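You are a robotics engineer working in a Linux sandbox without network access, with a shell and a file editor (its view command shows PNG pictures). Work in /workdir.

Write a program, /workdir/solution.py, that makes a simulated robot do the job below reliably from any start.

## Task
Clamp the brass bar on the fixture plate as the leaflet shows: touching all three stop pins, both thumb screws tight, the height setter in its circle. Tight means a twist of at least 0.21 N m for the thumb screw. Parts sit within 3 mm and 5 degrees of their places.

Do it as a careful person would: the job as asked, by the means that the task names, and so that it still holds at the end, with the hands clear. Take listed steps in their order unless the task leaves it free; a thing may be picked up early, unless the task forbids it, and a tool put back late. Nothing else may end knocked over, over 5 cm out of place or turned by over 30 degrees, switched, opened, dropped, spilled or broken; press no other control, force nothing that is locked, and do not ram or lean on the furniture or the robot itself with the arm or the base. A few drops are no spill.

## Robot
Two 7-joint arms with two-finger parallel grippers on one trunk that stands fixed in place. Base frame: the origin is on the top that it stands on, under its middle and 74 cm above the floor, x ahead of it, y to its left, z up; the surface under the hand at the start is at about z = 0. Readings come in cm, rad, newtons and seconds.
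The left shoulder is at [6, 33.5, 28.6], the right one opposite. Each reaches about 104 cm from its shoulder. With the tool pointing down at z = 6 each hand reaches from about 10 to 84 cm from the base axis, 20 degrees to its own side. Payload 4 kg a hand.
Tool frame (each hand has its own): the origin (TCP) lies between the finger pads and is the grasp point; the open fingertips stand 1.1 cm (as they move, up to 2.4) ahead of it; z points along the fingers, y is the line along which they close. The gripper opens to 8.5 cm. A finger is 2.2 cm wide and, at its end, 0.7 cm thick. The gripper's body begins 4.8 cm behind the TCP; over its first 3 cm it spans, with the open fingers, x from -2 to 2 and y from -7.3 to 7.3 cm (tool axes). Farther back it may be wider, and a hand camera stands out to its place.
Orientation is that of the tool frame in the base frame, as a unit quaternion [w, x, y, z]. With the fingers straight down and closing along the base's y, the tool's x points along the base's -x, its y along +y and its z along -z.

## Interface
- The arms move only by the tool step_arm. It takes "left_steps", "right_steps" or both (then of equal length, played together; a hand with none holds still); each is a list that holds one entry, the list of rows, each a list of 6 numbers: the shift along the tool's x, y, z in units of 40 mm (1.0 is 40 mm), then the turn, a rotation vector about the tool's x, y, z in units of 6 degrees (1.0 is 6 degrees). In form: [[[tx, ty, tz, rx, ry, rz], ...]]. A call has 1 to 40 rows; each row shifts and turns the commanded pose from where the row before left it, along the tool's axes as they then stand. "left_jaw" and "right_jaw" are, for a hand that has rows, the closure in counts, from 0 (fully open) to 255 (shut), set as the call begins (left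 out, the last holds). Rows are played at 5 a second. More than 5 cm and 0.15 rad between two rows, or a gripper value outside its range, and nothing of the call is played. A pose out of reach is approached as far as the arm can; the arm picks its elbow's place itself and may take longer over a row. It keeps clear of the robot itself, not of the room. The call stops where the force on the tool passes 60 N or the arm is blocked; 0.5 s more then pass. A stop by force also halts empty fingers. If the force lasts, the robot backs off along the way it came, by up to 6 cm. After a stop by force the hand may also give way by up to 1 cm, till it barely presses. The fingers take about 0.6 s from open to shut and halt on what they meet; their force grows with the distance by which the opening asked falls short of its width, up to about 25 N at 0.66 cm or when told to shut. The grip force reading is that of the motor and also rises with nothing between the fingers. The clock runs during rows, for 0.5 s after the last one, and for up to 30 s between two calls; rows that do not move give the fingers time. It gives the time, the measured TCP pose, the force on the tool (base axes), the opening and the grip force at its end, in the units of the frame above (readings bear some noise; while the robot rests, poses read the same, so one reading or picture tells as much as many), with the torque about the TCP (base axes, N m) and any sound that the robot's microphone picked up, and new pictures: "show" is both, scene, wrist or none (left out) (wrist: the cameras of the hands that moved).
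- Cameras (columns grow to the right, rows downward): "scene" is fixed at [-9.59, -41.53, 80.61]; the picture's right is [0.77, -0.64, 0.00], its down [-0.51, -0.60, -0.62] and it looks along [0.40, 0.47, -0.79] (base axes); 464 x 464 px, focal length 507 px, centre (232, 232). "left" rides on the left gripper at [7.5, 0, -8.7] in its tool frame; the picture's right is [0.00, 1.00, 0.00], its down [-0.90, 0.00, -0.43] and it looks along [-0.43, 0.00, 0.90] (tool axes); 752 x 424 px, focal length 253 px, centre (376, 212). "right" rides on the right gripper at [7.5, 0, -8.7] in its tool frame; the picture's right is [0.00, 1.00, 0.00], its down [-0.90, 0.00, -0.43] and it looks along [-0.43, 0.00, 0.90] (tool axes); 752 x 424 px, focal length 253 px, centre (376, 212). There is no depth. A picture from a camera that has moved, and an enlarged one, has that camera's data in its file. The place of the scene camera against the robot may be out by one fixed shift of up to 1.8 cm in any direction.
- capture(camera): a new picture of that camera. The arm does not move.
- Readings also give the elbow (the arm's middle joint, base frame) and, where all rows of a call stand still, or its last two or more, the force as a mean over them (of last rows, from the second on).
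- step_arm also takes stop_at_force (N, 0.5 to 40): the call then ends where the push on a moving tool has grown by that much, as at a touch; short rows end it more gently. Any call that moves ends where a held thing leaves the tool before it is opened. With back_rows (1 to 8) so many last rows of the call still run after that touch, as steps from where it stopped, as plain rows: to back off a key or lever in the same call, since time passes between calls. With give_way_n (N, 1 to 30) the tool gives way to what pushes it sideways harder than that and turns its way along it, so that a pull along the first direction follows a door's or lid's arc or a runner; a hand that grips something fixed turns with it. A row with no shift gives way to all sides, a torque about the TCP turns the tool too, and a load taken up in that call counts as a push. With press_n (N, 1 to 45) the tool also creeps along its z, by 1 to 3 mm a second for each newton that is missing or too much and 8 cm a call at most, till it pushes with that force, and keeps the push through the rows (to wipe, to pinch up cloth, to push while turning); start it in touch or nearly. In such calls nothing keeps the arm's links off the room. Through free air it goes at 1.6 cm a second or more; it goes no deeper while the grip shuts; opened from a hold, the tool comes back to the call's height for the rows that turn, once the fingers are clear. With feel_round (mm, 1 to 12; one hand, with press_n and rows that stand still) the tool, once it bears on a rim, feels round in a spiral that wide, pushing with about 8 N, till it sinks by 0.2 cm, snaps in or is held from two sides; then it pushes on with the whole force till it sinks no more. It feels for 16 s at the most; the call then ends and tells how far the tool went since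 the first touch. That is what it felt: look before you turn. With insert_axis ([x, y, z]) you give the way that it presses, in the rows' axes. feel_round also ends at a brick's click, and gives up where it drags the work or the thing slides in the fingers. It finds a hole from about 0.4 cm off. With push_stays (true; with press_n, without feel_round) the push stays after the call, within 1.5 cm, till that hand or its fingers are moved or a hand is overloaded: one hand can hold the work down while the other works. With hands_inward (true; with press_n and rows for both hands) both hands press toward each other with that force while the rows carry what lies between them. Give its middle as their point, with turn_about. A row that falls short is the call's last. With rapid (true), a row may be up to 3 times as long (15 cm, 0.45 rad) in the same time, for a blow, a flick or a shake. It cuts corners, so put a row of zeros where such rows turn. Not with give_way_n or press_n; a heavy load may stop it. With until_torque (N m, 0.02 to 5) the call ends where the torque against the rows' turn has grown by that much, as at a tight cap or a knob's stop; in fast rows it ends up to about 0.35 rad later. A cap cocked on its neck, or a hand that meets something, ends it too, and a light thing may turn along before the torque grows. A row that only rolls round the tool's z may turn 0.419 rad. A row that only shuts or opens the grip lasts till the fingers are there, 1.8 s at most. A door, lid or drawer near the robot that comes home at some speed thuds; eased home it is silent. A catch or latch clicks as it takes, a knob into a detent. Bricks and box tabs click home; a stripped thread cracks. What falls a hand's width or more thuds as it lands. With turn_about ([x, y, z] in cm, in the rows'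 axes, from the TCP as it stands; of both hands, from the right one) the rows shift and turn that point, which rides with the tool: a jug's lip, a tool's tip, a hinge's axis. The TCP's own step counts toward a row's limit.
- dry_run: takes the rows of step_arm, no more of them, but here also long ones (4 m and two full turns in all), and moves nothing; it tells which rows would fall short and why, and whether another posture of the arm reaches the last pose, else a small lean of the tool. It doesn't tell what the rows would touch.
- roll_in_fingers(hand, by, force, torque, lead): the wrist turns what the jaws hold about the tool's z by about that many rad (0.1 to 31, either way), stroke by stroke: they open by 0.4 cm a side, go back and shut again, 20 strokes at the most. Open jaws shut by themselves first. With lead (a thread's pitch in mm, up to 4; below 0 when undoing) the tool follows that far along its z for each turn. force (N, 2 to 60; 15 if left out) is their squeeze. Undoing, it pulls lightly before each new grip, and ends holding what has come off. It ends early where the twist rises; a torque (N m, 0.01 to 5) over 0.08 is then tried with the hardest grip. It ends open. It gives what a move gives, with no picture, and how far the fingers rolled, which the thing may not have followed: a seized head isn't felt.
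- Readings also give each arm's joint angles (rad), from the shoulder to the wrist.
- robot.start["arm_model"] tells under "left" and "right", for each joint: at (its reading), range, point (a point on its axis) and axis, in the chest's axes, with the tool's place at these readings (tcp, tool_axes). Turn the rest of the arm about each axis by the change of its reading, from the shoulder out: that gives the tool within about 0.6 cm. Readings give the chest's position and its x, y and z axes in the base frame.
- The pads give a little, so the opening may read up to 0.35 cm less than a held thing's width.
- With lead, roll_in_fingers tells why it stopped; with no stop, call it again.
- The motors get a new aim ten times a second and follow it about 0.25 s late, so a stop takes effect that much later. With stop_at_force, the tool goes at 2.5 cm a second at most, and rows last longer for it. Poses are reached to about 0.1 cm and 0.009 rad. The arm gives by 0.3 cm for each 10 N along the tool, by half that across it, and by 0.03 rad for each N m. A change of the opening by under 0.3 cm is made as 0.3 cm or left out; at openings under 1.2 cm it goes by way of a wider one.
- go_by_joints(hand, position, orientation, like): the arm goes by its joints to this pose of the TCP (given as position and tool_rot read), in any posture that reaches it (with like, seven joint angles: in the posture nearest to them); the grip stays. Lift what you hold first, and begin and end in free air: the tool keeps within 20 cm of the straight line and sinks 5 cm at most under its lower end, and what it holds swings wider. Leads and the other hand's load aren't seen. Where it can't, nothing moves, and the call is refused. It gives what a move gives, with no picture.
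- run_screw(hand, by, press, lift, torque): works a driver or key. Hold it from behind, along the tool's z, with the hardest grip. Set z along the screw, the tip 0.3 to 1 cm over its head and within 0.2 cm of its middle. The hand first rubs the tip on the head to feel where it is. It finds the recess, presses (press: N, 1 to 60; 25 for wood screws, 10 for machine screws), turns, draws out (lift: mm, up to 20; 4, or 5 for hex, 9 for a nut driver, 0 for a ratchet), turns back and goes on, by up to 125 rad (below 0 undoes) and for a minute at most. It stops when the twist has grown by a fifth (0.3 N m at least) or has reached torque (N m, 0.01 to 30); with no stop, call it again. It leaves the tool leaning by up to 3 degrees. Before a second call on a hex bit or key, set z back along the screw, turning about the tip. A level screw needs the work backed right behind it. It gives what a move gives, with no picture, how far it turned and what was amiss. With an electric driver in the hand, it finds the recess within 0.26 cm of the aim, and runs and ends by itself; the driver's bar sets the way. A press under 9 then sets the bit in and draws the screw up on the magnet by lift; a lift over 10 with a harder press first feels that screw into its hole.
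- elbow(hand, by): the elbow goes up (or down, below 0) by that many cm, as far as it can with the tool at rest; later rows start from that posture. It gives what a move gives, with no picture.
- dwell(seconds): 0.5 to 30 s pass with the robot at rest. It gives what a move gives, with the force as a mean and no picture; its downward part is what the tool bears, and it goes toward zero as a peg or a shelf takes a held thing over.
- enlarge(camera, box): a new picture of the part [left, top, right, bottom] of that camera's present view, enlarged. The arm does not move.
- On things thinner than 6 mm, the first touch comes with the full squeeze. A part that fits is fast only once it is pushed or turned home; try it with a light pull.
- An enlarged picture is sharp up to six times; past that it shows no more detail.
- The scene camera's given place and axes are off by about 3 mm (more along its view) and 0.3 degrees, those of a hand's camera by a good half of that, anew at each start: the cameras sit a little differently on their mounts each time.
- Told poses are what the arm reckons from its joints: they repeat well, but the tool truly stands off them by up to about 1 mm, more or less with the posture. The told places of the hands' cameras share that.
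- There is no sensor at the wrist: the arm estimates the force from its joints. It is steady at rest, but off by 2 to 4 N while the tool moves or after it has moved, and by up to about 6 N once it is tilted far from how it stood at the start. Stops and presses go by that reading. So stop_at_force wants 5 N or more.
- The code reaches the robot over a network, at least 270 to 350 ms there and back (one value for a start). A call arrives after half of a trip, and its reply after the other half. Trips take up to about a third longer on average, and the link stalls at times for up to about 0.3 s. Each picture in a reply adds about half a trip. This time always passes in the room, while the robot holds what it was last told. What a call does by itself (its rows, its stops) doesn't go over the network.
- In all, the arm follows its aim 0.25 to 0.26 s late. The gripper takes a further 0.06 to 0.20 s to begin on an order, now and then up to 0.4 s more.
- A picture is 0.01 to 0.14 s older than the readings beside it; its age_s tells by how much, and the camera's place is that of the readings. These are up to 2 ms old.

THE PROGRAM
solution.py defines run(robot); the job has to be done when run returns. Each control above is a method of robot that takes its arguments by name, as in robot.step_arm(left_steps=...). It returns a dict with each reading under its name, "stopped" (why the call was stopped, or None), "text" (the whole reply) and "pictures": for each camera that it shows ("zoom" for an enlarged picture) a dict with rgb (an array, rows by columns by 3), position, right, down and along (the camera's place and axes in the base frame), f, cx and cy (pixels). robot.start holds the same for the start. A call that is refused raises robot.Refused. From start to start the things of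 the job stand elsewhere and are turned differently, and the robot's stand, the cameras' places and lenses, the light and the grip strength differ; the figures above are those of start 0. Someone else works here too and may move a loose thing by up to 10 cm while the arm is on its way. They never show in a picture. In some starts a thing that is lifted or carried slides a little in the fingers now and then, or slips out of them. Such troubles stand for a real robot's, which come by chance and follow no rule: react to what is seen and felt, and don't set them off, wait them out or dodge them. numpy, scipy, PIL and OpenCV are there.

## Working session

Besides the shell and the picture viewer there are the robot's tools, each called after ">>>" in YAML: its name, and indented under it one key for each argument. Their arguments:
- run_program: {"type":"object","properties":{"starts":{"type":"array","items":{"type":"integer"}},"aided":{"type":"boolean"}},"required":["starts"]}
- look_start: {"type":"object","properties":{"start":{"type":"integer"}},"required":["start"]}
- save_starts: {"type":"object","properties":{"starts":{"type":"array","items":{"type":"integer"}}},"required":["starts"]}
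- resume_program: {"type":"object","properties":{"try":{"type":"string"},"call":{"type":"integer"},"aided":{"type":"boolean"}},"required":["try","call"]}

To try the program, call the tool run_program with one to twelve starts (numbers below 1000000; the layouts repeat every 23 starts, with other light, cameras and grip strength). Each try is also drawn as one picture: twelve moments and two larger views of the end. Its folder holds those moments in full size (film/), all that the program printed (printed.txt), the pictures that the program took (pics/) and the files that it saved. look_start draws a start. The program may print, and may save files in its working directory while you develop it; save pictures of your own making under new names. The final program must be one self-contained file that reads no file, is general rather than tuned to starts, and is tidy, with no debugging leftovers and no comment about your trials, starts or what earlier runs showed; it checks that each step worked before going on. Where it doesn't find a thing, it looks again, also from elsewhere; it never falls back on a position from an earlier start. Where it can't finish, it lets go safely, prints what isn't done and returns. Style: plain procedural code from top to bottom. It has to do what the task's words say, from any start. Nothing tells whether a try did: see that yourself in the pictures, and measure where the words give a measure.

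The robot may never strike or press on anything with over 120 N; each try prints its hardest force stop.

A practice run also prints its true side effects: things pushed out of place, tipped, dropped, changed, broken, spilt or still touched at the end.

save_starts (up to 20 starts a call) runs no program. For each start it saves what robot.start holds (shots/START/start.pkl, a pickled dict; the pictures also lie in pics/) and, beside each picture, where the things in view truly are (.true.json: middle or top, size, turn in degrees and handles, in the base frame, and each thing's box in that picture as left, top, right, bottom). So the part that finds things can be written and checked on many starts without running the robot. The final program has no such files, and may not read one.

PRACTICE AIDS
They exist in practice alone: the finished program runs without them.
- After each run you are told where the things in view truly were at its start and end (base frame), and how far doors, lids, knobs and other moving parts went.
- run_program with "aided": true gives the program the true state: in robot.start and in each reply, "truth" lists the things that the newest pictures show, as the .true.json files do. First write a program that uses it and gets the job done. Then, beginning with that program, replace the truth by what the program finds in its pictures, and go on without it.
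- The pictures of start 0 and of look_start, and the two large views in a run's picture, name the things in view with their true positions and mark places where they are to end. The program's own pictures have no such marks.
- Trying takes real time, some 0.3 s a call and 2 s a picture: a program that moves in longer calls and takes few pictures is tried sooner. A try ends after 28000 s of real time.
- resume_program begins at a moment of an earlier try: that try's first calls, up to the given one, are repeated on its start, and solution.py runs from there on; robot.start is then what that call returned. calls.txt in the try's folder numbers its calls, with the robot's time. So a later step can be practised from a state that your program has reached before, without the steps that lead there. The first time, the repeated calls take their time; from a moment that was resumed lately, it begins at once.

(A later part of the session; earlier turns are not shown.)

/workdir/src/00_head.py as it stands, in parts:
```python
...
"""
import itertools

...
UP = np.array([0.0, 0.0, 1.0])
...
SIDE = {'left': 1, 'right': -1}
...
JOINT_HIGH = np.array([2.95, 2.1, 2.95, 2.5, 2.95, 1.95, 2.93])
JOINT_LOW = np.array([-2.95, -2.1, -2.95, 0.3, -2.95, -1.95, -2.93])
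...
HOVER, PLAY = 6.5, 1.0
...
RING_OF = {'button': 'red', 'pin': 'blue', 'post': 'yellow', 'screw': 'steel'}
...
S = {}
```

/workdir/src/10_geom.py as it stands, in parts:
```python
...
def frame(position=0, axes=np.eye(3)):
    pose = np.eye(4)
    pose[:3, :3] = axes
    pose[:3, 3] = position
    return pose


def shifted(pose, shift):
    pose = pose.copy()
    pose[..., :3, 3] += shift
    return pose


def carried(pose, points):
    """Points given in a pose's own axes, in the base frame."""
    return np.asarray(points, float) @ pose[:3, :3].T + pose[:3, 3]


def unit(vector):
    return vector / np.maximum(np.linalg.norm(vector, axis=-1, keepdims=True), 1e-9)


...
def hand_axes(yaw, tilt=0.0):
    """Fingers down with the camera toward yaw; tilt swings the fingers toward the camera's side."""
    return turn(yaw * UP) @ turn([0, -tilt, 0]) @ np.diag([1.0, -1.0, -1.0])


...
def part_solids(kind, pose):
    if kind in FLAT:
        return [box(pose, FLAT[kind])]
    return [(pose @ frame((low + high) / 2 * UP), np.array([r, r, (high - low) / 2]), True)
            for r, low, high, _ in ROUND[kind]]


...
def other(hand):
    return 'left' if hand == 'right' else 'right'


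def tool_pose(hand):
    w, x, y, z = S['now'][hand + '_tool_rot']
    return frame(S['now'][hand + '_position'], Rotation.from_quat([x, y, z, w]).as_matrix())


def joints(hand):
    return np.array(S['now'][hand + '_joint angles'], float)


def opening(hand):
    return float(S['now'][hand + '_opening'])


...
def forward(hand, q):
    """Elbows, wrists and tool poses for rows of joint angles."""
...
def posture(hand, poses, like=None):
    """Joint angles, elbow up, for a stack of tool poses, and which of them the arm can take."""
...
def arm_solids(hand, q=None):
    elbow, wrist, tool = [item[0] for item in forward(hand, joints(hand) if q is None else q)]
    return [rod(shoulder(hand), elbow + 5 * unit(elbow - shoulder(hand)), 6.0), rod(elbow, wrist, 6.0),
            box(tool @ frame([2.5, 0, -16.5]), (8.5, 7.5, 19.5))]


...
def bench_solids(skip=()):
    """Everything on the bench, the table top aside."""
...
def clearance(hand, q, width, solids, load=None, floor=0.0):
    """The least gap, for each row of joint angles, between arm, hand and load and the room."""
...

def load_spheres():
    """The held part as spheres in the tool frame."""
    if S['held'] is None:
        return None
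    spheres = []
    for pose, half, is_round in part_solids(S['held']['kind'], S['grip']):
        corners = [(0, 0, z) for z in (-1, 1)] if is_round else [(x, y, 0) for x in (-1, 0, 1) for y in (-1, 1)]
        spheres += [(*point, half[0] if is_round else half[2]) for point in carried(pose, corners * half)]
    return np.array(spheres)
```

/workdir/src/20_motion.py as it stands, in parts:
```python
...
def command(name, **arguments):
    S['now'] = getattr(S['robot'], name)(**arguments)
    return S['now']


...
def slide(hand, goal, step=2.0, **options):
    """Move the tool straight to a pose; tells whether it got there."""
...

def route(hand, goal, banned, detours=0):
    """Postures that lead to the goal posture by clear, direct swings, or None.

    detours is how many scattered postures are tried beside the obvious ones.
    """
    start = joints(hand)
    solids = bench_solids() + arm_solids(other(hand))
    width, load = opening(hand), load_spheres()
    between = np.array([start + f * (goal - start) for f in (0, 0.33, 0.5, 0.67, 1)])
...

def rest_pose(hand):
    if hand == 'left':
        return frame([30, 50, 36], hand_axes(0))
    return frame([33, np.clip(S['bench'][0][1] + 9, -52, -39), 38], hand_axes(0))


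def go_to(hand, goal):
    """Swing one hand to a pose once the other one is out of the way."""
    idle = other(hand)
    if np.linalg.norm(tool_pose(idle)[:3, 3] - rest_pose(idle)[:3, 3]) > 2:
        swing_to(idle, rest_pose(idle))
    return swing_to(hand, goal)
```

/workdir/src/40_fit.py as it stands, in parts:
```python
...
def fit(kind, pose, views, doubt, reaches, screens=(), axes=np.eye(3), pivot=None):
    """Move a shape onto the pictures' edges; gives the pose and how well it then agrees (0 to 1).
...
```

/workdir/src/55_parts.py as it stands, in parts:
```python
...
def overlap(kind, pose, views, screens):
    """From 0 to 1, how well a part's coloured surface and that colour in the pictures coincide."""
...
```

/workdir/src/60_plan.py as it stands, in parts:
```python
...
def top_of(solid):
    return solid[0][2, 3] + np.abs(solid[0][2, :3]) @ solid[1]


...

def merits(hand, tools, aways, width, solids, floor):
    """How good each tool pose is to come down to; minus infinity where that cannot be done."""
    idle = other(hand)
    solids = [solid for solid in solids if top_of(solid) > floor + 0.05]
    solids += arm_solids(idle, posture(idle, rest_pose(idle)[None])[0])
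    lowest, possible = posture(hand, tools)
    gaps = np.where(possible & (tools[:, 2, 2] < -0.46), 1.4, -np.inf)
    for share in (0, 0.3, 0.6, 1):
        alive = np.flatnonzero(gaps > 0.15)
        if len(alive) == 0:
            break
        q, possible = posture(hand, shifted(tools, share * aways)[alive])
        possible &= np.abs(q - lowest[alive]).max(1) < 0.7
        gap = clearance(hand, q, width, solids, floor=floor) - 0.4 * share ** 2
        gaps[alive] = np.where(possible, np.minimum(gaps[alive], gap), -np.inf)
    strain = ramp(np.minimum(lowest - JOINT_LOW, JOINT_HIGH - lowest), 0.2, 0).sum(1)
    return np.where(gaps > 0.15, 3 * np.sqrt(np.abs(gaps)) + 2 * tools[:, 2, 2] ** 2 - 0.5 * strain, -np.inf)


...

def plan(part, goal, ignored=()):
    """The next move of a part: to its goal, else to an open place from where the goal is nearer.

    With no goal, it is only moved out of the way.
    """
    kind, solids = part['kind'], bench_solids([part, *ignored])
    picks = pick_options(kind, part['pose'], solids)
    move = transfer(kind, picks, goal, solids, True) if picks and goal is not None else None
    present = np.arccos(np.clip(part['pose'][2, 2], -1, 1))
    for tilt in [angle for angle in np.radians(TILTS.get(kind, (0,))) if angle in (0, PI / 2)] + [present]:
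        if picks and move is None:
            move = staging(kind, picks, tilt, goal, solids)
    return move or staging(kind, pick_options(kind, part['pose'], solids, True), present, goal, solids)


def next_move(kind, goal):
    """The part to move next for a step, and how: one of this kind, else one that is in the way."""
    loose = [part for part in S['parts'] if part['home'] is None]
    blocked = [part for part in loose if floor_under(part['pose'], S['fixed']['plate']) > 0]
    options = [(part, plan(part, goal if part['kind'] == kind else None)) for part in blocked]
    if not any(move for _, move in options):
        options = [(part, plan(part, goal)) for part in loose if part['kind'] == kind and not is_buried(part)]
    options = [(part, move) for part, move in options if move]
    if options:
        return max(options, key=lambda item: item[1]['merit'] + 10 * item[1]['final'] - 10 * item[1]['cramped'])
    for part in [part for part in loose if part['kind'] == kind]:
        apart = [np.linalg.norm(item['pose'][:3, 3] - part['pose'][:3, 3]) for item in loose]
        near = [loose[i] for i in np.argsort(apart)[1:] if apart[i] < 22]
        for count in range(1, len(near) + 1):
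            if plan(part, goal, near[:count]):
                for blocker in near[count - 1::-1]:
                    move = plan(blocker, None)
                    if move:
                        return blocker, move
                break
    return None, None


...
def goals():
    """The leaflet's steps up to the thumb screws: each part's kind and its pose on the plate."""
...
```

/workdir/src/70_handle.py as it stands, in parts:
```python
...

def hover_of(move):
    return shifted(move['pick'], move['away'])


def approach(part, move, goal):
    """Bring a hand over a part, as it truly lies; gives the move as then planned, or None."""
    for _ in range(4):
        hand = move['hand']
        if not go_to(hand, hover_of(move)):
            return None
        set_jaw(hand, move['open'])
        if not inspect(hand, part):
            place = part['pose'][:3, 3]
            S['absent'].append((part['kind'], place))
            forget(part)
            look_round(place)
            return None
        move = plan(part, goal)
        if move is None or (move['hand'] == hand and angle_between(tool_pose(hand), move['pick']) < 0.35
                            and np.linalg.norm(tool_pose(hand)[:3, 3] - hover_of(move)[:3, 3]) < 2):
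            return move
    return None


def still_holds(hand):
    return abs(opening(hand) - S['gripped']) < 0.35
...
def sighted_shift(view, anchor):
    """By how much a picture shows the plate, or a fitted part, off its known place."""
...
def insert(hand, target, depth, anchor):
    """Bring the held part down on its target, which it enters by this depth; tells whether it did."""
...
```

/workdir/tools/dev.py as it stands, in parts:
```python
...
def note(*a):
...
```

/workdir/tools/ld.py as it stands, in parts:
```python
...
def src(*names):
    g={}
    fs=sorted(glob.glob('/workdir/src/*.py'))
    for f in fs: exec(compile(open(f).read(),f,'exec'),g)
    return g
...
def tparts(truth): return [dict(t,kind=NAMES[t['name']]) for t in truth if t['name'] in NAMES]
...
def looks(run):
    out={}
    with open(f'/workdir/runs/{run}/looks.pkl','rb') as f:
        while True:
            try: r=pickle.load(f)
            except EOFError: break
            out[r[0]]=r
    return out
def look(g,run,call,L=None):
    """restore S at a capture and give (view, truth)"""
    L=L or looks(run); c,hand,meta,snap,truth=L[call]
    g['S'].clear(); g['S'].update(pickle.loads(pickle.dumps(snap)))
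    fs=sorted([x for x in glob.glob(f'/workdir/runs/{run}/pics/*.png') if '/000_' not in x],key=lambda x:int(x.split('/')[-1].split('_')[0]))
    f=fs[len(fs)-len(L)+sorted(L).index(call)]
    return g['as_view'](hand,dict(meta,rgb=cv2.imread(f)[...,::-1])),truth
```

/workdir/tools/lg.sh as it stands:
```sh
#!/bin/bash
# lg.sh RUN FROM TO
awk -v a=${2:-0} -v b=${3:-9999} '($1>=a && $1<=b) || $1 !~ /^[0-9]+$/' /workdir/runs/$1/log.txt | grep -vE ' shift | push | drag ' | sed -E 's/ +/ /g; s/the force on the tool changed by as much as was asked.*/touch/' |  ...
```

View /workdir/view/a.png

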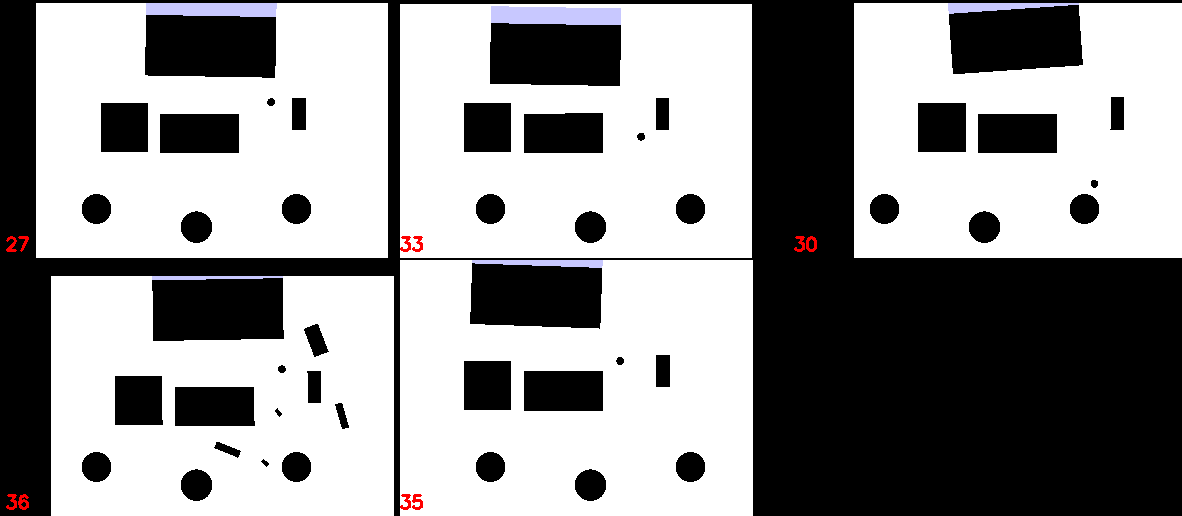

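```bash
cd /workdir && cp -r src /tmp/src_v1 && python3 - <<'EOF'
import re
p='src/20_motion.py'; s=open(p).read()
i=s.index('def route(')
s=s[:i]+'''def rest_pose(hand):
    if hand == 'left':
        return frame([30, 50, 36], hand_axes(0))
    return frame([33, np.clip(S['bench'][0][1] + 9, -52, -39), 38], hand_axes(0))


def posture_at(hand, pose):
    return posture(hand, pose[None])[0][0]


def way_points(hand, start, goal, detours):
    """Postures that a swing may pass: raised ones, some over the open bench, and scattered ones."""
    between = np.array([start + f * (goal - start) for f in (0, 0.33, 0.5, 0.67, 1)])
    nodes = [posture_at(hand, rest_pose(hand))]
    for lift in (8, 18):
        q, possible = posture(hand, shifted(forward(hand, between)[2], lift * UP), between)
        nodes += list(q[possible])
    for x, y in ((32, 14), (36, 34)):
        home = posture_at(hand, frame([x, y * SIDE[hand], 27], hand_axes(0)))
        nodes += [np.append(home[:6], spin) for spin in between[::2, 6]]
    if detours:
        q = np.linspace(start, goal, 400) + np.random.default_rng(0).normal(0, 0.3, (400, 7)) * [1, 1, 0, 1, 1, 1, 1]
        tools = forward(hand, q)[2]
        q = q[((q > JOINT_LOW) & (q < JOINT_HIGH)).all(1) & (np.abs(q[:, 5]) > 0.2)
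              & (np.abs(tools[:, 2, 3] - 24) < 16) & (tools[:, 2, 2] < -0.3)]
        nodes += list(q[::len(q) // detours + 1])
    return nodes


def route(hand, start, goal, width, solids, load, detours=0):
    """Postures that lead from one posture to another by clear, direct swings, or None."""
    nodes = [start, goal] + way_points(hand, start, goal, detours)
    gaps = np.minimum(clearance(hand, np.array(nodes), width, solids, load), 1.5)

    def is_clear(a, b):
        q = np.linspace(nodes[a], nodes[b], int(np.abs(nodes[b] - nodes[a]).max() / 0.05) + 8)
        needed = min([1.5] + [gaps[i] - 0.15 for i in (a, b) if i < 2])
        return clearance(hand, q, width, solids, load).min() >= needed

    queue, reached = [(0.0, [0])], set()
    while queue:
        queue.sort(reverse=True)
        cost, path = queue.pop()
        if path[-1] in reached or (len(path) > 1 and not is_clear(*path[-2:])):
            continue
        if path[-1] == 1:
            return [nodes[i] for i in path[1:]]
        reached.add(path[-1])
        queue += [(cost + 1.2 + np.abs(node - nodes[path[-1]]).max(), path + [i])
                  for i, node in enumerate(nodes) if i not in reached and (i == 1 or gaps[i] == 1.5)]
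    return None if detours else route(hand, start, goal, width, solids, load, 45)


def hop(hand, node, halvings=4):
    """Swing straight to a posture, in halves if the swing is wide or refused; tells whether it got there."""
    poses = forward(hand, np.linspace(joints(hand), node, 15))[2]
    track = poses[:, :3, 3]
    astray = np.linalg.norm(track - np.linspace(track[0], track[-1], 15), axis=1).max()
    if astray < 16 and track[:, 2].min() > track[[0, -1], 2].min() - 2.5:
        x, y, z, w = map(float, Rotation.from_matrix(poses[-1, :3, :3]).as_quat())
        with contextlib.suppress(S['robot'].Refused):
            reply = command('go_by_joints', hand=hand, position=[*map(float, track[-1])],
                            orientation=[w, x, y, z], like=[*map(float, node)])
            return not reply['stopped'] and np.abs(joints(hand) - node).max() < 0.35
    return halvings > 0 and hop(hand, (joints(hand) + node) / 2, halvings - 1) and hop(hand, node, halvings - 1)


def back_off(hand, solids):
    """Draw the tool a little way back, in the direction that leaves it the most room."""
    tool = tool_pose(hand)
    inward = unit(np.array([35, 10 * SIDE[hand], 35]) - tool[:3, 3])
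    poses = np.array([shifted(tool, 6 * way) for way in (UP, -tool[:3, 2], inward, unit(inward + UP))])
    q, possible = posture(hand, poses, joints(hand))
    gaps = np.where(possible, clearance(hand, q, opening(hand), solids, held_spheres()), -np.inf)
    note('back off', hand, gaps)
    if gaps.max() > 0:
        slide(hand, poses[gaps.argmax()], 1.0, stop_at_force=15)


def swing_to(hand, goal):
    """Bring the tool to a pose in free air, by the joints; tells whether it got there."""
    q, possible = posture(hand, goal[None])
    solids = bench_solids() + arm_solids(other(hand))
    for _ in range(3 * possible[0]):
        if np.abs(joints(hand) - q[0]).max() < 0.02:
            return True
        path = route(hand, joints(hand), q[0], opening(hand), solids, held_spheres())
        if path is None:
            note('no route', hand, joints(hand), q[0])
            back_off(hand, solids)
        elif all(hop(hand, node) for node in path):
            return np.linalg.norm(tool_pose(hand)[:3, 3] - goal[:3, 3]) < 0.5
        elif S['now']['stopped']:
            return False
    return False


def go_to(hand, goal):
    """Swing one hand to a pose once the other one is out of the way."""
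    idle = other(hand)
    if np.linalg.norm(tool_pose(idle)[:3, 3] - rest_pose(idle)[:3, 3]) > 2:
        swing_to(idle, rest_pose(idle))
    return swing_to(hand, goal)


'''
open(p,'w').write(s)

p='src/00_head.py'; s=open(p).read()
s=s.replace('import itertools','import contextlib\nimport itertools')
open(p,'w').write(s)

p='src/10_geom.py'; s=open(p).read()
i=s.index('def load_spheres(')
s=s[:i]+'''def load_spheres(kind, grip):
    """A part in the fingers as spheres in the tool frame."""
    spheres = []
    for pose, half, is_round in part_solids(kind, grip):
        corners = [(0, 0, z) for z in (-1, 1)] if is_round else [(x, y, 0) for x in (-1, 0, 1) for y in (-1, 1)]
        spheres += [(*point, half[0] if is_round else half[2]) for point in carried(pose, corners * half)]
    return np.array(spheres)


def held_spheres():
    return None if S['held'] is None else load_spheres(S['held']['kind'], S['grip'])


'''
open(p,'w').write(s)

p='src/60_plan.py'; s=open(p).read()
s=s.replace('''    idle = other(hand)
    solids = [solid for solid in solids if top_of(solid) > floor + 0.05]
    solids += arm_solids(idle, posture(idle, rest_pose(idle)[None])[0])
    lowest, possible = posture(hand, tools)
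''','''    solids = [solid for solid in solids if top_of(solid) > floor + 0.05] + resting_arm(other(hand))
    lowest, possible = posture(hand, tools)
    for change in [tools - pose for name, pose in S['barred'] if name == hand]:
        possible &= (np.linalg.norm(change[:, :3, 3], axis=1) > 2.5) | (np.abs(change[:, :3, :3]).max((1, 2)) > 0.2)
''')
s=s.replace('''def merits(''','''def resting_arm(hand):
    return arm_solids(hand, posture_at(hand, rest_pose(hand)))


def bar_pose(hand, pose):
    """Keep later plans away from a tool pose that did not serve."""
    note('barred', hand, pose)
    S['barred'].append((hand, pose))


def merits(''')
s=s.replace('''def plan(part, goal, ignored=()):
    """The next move of a part: to its goal, else to an open place from where the goal is nearer.

    With no goal, it is only moved out of the way.
    """
    kind, solids = part['kind'], bench_solids([part, *ignored])
''','''def best_move(part, goal, solids):
    """The next move of a part: to its goal, else to an open place from where the goal is nearer.

    With no goal, it is only moved out of the way.
    """
    kind = part['kind']
''')
s=s.replace('''def next_move(''','''def hover_of(move):
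    return shifted(move['pick'], move['away'])


def plan(part, goal, ignored=()):
    """The best move of a part for which the arm finds its way there and on, or None."""
    solids = bench_solids([part, *ignored])
    for _ in range(8):
        move = best_move(part, goal, solids)
        if move is None:
            break
        hand = move['hand']
        room, load = solids + resting_arm(other(hand)), load_spheres(part['kind'], move['grip'])
        rest, pick, place = (posture_at(hand, pose) for pose in
                             (rest_pose(hand), hover_of(move), shifted(move['place'], HOVER * UP)))
        if not route(hand, pick, rest, move['open'], room, load):
            bar_pose(hand, move['pick'])
        elif not route(hand, pick, place, move['width'], room, load):
            bar_pose(hand, move['place'])
        else:
            return move
    return None


def next_move(''')
open(p,'w').write(s)
EOF
grep -n "load_spheres\|hover_of" src/*.py | head -20
```

```text
src/10_geom.py:233:def load_spheres(kind, grip):
src/10_geom.py:243:    return None if S['held'] is None else load_spheres(S['held']['kind'], S['grip'])
src/60_plan.py:187:def hover_of(move):
src/60_plan.py:199:        room, load = solids + resting_arm(other(hand)), load_spheres(part['kind'], move['grip'])
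src/60_plan.py:201:                             (rest_pose(hand), hover_of(move), shifted(move['place'], HOVER * UP)))
src/70_handle.py:23:def hover_of(move):
src/70_handle.py:31:        if not go_to(hand, hover_of(move)):
src/70_handle.py:42:                            and np.linalg.norm(tool_pose(hand)[:3, 3] - hover_of(move)[:3, 3]) < 2):
src/70_handle.py:63:    reached = slide(hand, hover_of(move)) and slide(hand, move['pick'], 0.4, stop_at_force=10)
src/70_handle.py:68:        let_go(hand, move['open'], hover_of(move)[:3, 3] - tool_pose(hand)[:3, 3])
```

```bash
cd /workdir && W=210 tools/lg.sh 021_start26 405 505 | grep -v tries | head -42; grep -h gaps runs/021_*/log.txt | cut -c1-80
```

```text
 407 951.9 take screw True 3.12 [-0.02 0.09 0.04]
 410 962.5 aim screw [0.13 0.11 -0.03] [-0.53 2.27 0.43] 0.41 TRUE [30.9, 16.6, 11.5] t0 y-11
 412 964.8 aim screw [0.02 -0.00 -0.00] [-0.24 0.80 0.20] 0.39 TRUE [31.0, 16.9, 9.2] t2 y-11
 414 966.4 stopped step_arm stopped in row 4 (left hand): touch
 414 967.9 lower 3.37 [-0.70 -4.20 -1.30] 3.12
 415 967.9 stopped step_arm stopped in row 3 (left hand): it sank and bears again, or is held from two sides; the commanded pose is now th
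 415 975.5 feel stopped in row 3 (left hand): it sank and bears again, or is held from two sides; the commanded pose is now the measured one
 418 978.8 seated screw [-0.00 -0.00 0.04] 0.00 0.25 TRUE [31.0, 16.6, 5.0] t0 y-13
 418 978.8 step setter
 423 1048.4 twist 13 0.20 13.00 (31.00,1.42,8.76 t180 y-100)
 424 1048.4 stopped roll_in_fingers the twist at the wrist rose to the torque asked for
 424 1115.8 twist 13 0.20 12.48 (30.99,1.44,8.53 t179 y-104)
 426 1117.9 seated screw [-0.02 0.01 -0.01] 0.00 0.00 TRUE [31.0, 1.4, 4.5] t0 y52
 426 1117.9 forget screw (30.88,1.36,4.43 t0 y0)
 426 1117.9 look round [30.90 1.35 0.00]
 435 1189.9 twist 13 0.20 13.00 (30.97,16.62,8.88 t180 y155)
 436 1189.9 stopped roll_in_fingers the twist at the wrist rose to the torque asked for
 436 1257.3 twist 13 0.20 12.36 (30.99,16.60,8.68 t180 y-143)
 438 1259.3 seated screw [-0.01 0.02 -0.25] 0.00 0.00 TRUE [31.0, 16.6, 4.5] t0 y-37
 438 1259.3 forget screw (30.83,16.57,4.19 t0 y0)
 438 1259.3 look round [30.84 16.55 0.00]
 447 1281.9 stopped roll_in_fingers the twist at the wrist rose to the torque asked for
 447 1297.1 twist 0.60 0.54 0.40 (30.94,1.44,8.54 t180 y-31)
 448 1297.1 stopped roll_in_fingers the twist at the wrist rose to the torque asked for
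 448 1309.4 twist 0.40 0.27 0.00 (30.96,1.44,8.53 t180 y-31)
 450 1311.4 seated screw [-0.02 -0.01 -0.31] 0.00 0.00 TRUE [31.0, 1.4, 4.5] t0 y15
 450 1311.4 forget screw (30.87,1.34,4.13 t0 y0)
 450 1311.4 look round [30.90 1.35 0.00]
 459 1331.8 stopped roll_in_fingers the twist at the wrist rose to the torque asked for
 459 1347.6 twist 0.60 0.54 0.40 (30.97,16.58,8.32 t180 y-115)
 460 1347.6 stopped roll_in_fingers the twist at the wrist rose to the torque asked for
 460 1359.5 twist 0.40 0.27 0.00 (30.97,16.58,8.33 t180 y-115)
 462 1361.5 seated screw [0.00 0.01 -0.21] 0.00 0.00 TRUE [31.0, 16.6, 4.5] t0 y-70
 462 1361.5 forget screw (30.84,16.56,4.23 t0 y0)
 462 1361.5 look round [30.84 16.55 0.00]
 475 1386.6 gaps [-0.066, -0.042, 0.049]
 478 1390.7 inspect setter (16.14,-7.58,1.00 t0 y-0) kept (16.26,-7.66,1.00 t0 y-0) 0.26 best (16.26,-7.66,1.00 t0 y0) 0.26 TRUE [16.2, -7.6, 1.0] t0 y-179
 478 1390.7 move setter left (16.26,-7.66,3.20 t180 y30) (30.87,8.95,7.39 t180 y60) True False
 481 1397.8 take setter True 2.55 [0.01 -0.06 0.07]
 484 1402.5 aim setter [-0.02 0.05 0.03] [-0.38 -1.00 -0.00] 0.36 TRUE [30.9, 9.0, 11.6] t0 y-150
 486 1406.2 aim setter [-0.03 0.05 0.08] [-0.09 -1.20 -0.00] 0.36 TRUE [31.0, 8.9, 5.9] t1 y-150
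 488 1409.5 lower -0.07 [1.30 -3.10 0.90] 2.55
 216  468.1 gaps [-0.06, -0.047, -0.056]
 268  566.5 gaps [-0.06, -0.056, -0.075]
 475 1386.6 gaps [-0.066, -0.042, 0.049]
 227  501.6 gaps [-0.068, -0.079, 0.175]
 257  547.8 gaps [-0.071, -0.08, 0.186]
 287  594.3 gaps [-0.087, -0.083, 0.008]
 245  542.2 gaps [-0.074, -0.077, -0.076]
 233  498.9 gaps [-0.063, -0.081, -0.04]
 292  633.2 gaps [-0.051, -0.05, -0.038]
 361  768.4 gaps [-0.073, -0.077, -0.084]
 228  518.2 gaps [-0.065, -0.062, -0.068]
```

```bash
cd /workdir && sed -i 's/bar_pose/avoid/g; s/barred/avoided/g' src/60_plan.py && cat > /tmp/a5.py <<'EOF'
import sys,pickle,collections,re; sys.path.insert(0,'/workdir/tools')
from ld import *
g=src(); g['note']=lambda *a:None; globals().update(g)
np.set_printoptions(precision=2,suppress=True,linewidth=200)
R=collections.defaultdict(list)
for s in (25,26,27,28,30,32,33,34,35,36):
    run=f'021_start{s}'; L=looks(run)
    for line in open(f'runs/{run}/log.txt'):
        w=line.split()
        if len(w)<4 or w[2]!='seated': continue
        c=int(w[0]); kind=w[3]
        view,truth=look(g,run,c,L); tool=tool_pose(view['hand'])
        for k in {kind,'screw' if kind=='strap' else kind}:
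            target=min([gl for kk,gl in goals() if kk==k],key=lambda gl:np.linalg.norm(gl[:2,3]-tool[:2,3]-tool[:2,2]*3))
            T=[t for t in tparts(truth) if t['kind']==k and np.linalg.norm(np.array(t['centre'])-target[:3,3])<.7]
            if T and k=='screw': target[2,3]=5.0 if T[0]['centre'][2]>4.8 else 4.45
            me=[p for p in S['parts'] if p['kind']==k and (p['home'] is None and np.linalg.norm(p['pose'][:2,3]-target[:2,3])>0 or np.linalg.norm(p['pose'][:2,3]-target[:2,3])<1)]
            S['parts']=[p for p in S['parts'] if not any(p is m for m in me)]
            if k!=kind: S['parts'].append(dict(kind='strap',pose=min([gl for kk,gl in goals() if kk=='strap'],key=lambda gl:np.linalg.norm(gl[:2,3]-tool[:2,3])),home=1))
            shift=sighted_shift(view,None); screens=bench_solids()
            doubt = (0.015, 0.015, 0.5, 1e-4, 1e-4, 1e-4) if k in RING_OF else (0.4, 0.4, 1e-3, 1e-4, 1e-4, 0.05)
            seen,a=fit(k, shifted(target, shift), [view], doubt, (0.5, 0.35, 0.2, 0.12, 0.08), screens)
            R[k,bool(T)].append('%.2f/%.2f/%.1f'%(a,overlap(k,seen,[view],screens) if k!='strap' else 0,(seen-target)[2,3]))
for k,v in sorted(R.items()): print(k,' '.join(sorted(v)[:18] if k[1] else sorted(v)[::-1]))
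EOF
timeout 550 python3 /tmp/a5.py
```

```text
('bar', True) 0.28/0.93/-0.0 0.38/0.93/-0.0 0.42/0.94/-0.0 0.45/0.93/-0.0 0.54/0.67/-0.0 0.55/0.98/-0.0 0.56/0.98/-0.0 0.60/0.91/-0.0 0.64/0.94/0.0 0.67/0.83/0.0
('button', True) 0.40/0.82/0.1 0.41/0.71/0.0 0.41/0.74/0.0 0.41/0.79/0.0 0.42/0.85/0.0 0.43/0.75/-0.0 0.43/0.95/-0.0 0.44/0.87/-0.0 0.45/0.69/-0.2 0.45/0.87/-0.0 0.45/0.92/0.0 0.46/0.80/0.0 0.46/0.84/-0.3 0.46/0.91/-0.0 0.47/0.82/-0.0 0.47/0.86/-0.1 0.48/0.95/0.0 0.48/0.97/-0.0
('pin', False) 0.54/0.99/-0.1 0.45/0.97/-0.1
('pin', True) 0.42/0.81/-0.0 0.42/0.81/-0.1 0.42/0.82/-0.1 0.42/0.96/-0.0 0.42/1.00/-0.1 0.44/0.93/-0.1 0.44/0.95/-0.1 0.44/0.98/-0.0 0.45/1.00/-0.1 0.45/1.00/-0.5 0.45/1.00/-0.5 0.46/0.87/-0.1 0.46/0.99/-0.1 0.46/1.00/-0.2 0.46/1.00/-0.6 0.47/0.84/-0.1 0.47/0.84/-0.1 0.47/0.98/-0.1
('post', False) 0.55/0.89/0.0 0.49/0.87/-0.1 0.48/0.91/-0.0 0.47/0.90/-0.1
('post', True) 0.15/0.45/0.0 0.48/0.78/-0.1 0.48/0.88/-0.1 0.48/0.88/0.0 0.49/0.91/-0.1 0.50/0.80/-0.1 0.50/0.83/-0.1 0.50/0.90/-0.1 0.50/0.93/-0.1 0.51/0.80/-0.2 0.51/0.87/-0.0 0.51/0.90/0.1 0.51/0.91/0.0 0.53/0.88/-0.1 0.54/0.93/-0.1 0.57/0.92/-0.0
('screw', False) 0.16/0.00/0.3 0.15/0.00/0.4 0.12/0.00/0.3 0.12/0.00/0.1 0.11/0.00/0.3 0.10/0.00/0.3 0.10/0.00/0.2 0.10/0.00/-0.2 0.10/0.00/-0.1 0.09/0.00/0.2 0.09/0.00/-0.3 0.09/0.00/-0.0 0.07/0.00/0.3 0.05/0.00/0.2 0.05/0.00/0.1 0.04/0.00/-0.1
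('screw', True) 0.23/0.00/0.1 0.25/0.85/-0.1 0.28/0.90/-0.2 0.29/0.93/-0.2 0.30/0.00/-0.0 0.30/0.00/-0.2 0.30/0.00/-0.3 0.32/0.00/-0.3 0.32/0.00/0.0 0.33/0.90/-0.1 0.34/0.00/-0.1 0.35/0.90/-0.2 0.36/0.00/0.0 0.37/0.66/0.0
('setter', True) 0.50/0.59/-0.0
('strap', True) 0.43/0.00/-0.0 0.43/0.00/0.0 0.44/0.00/0.0 0.45/0.00/0.0 0.46/0.00/-0.0 0.46/0.00/0.0 0.47/0.00/-0.0 0.48/0.00/-0.0 0.48/0.00/0.0 0.48/0.00/0.0 0.49/0.00/-0.0 0.50/0.00/-0.0 0.53/0.00/0.0 0.55/0.00/-0.0 0.58/0.00/0.0 0.59/0.00/-0.0
```

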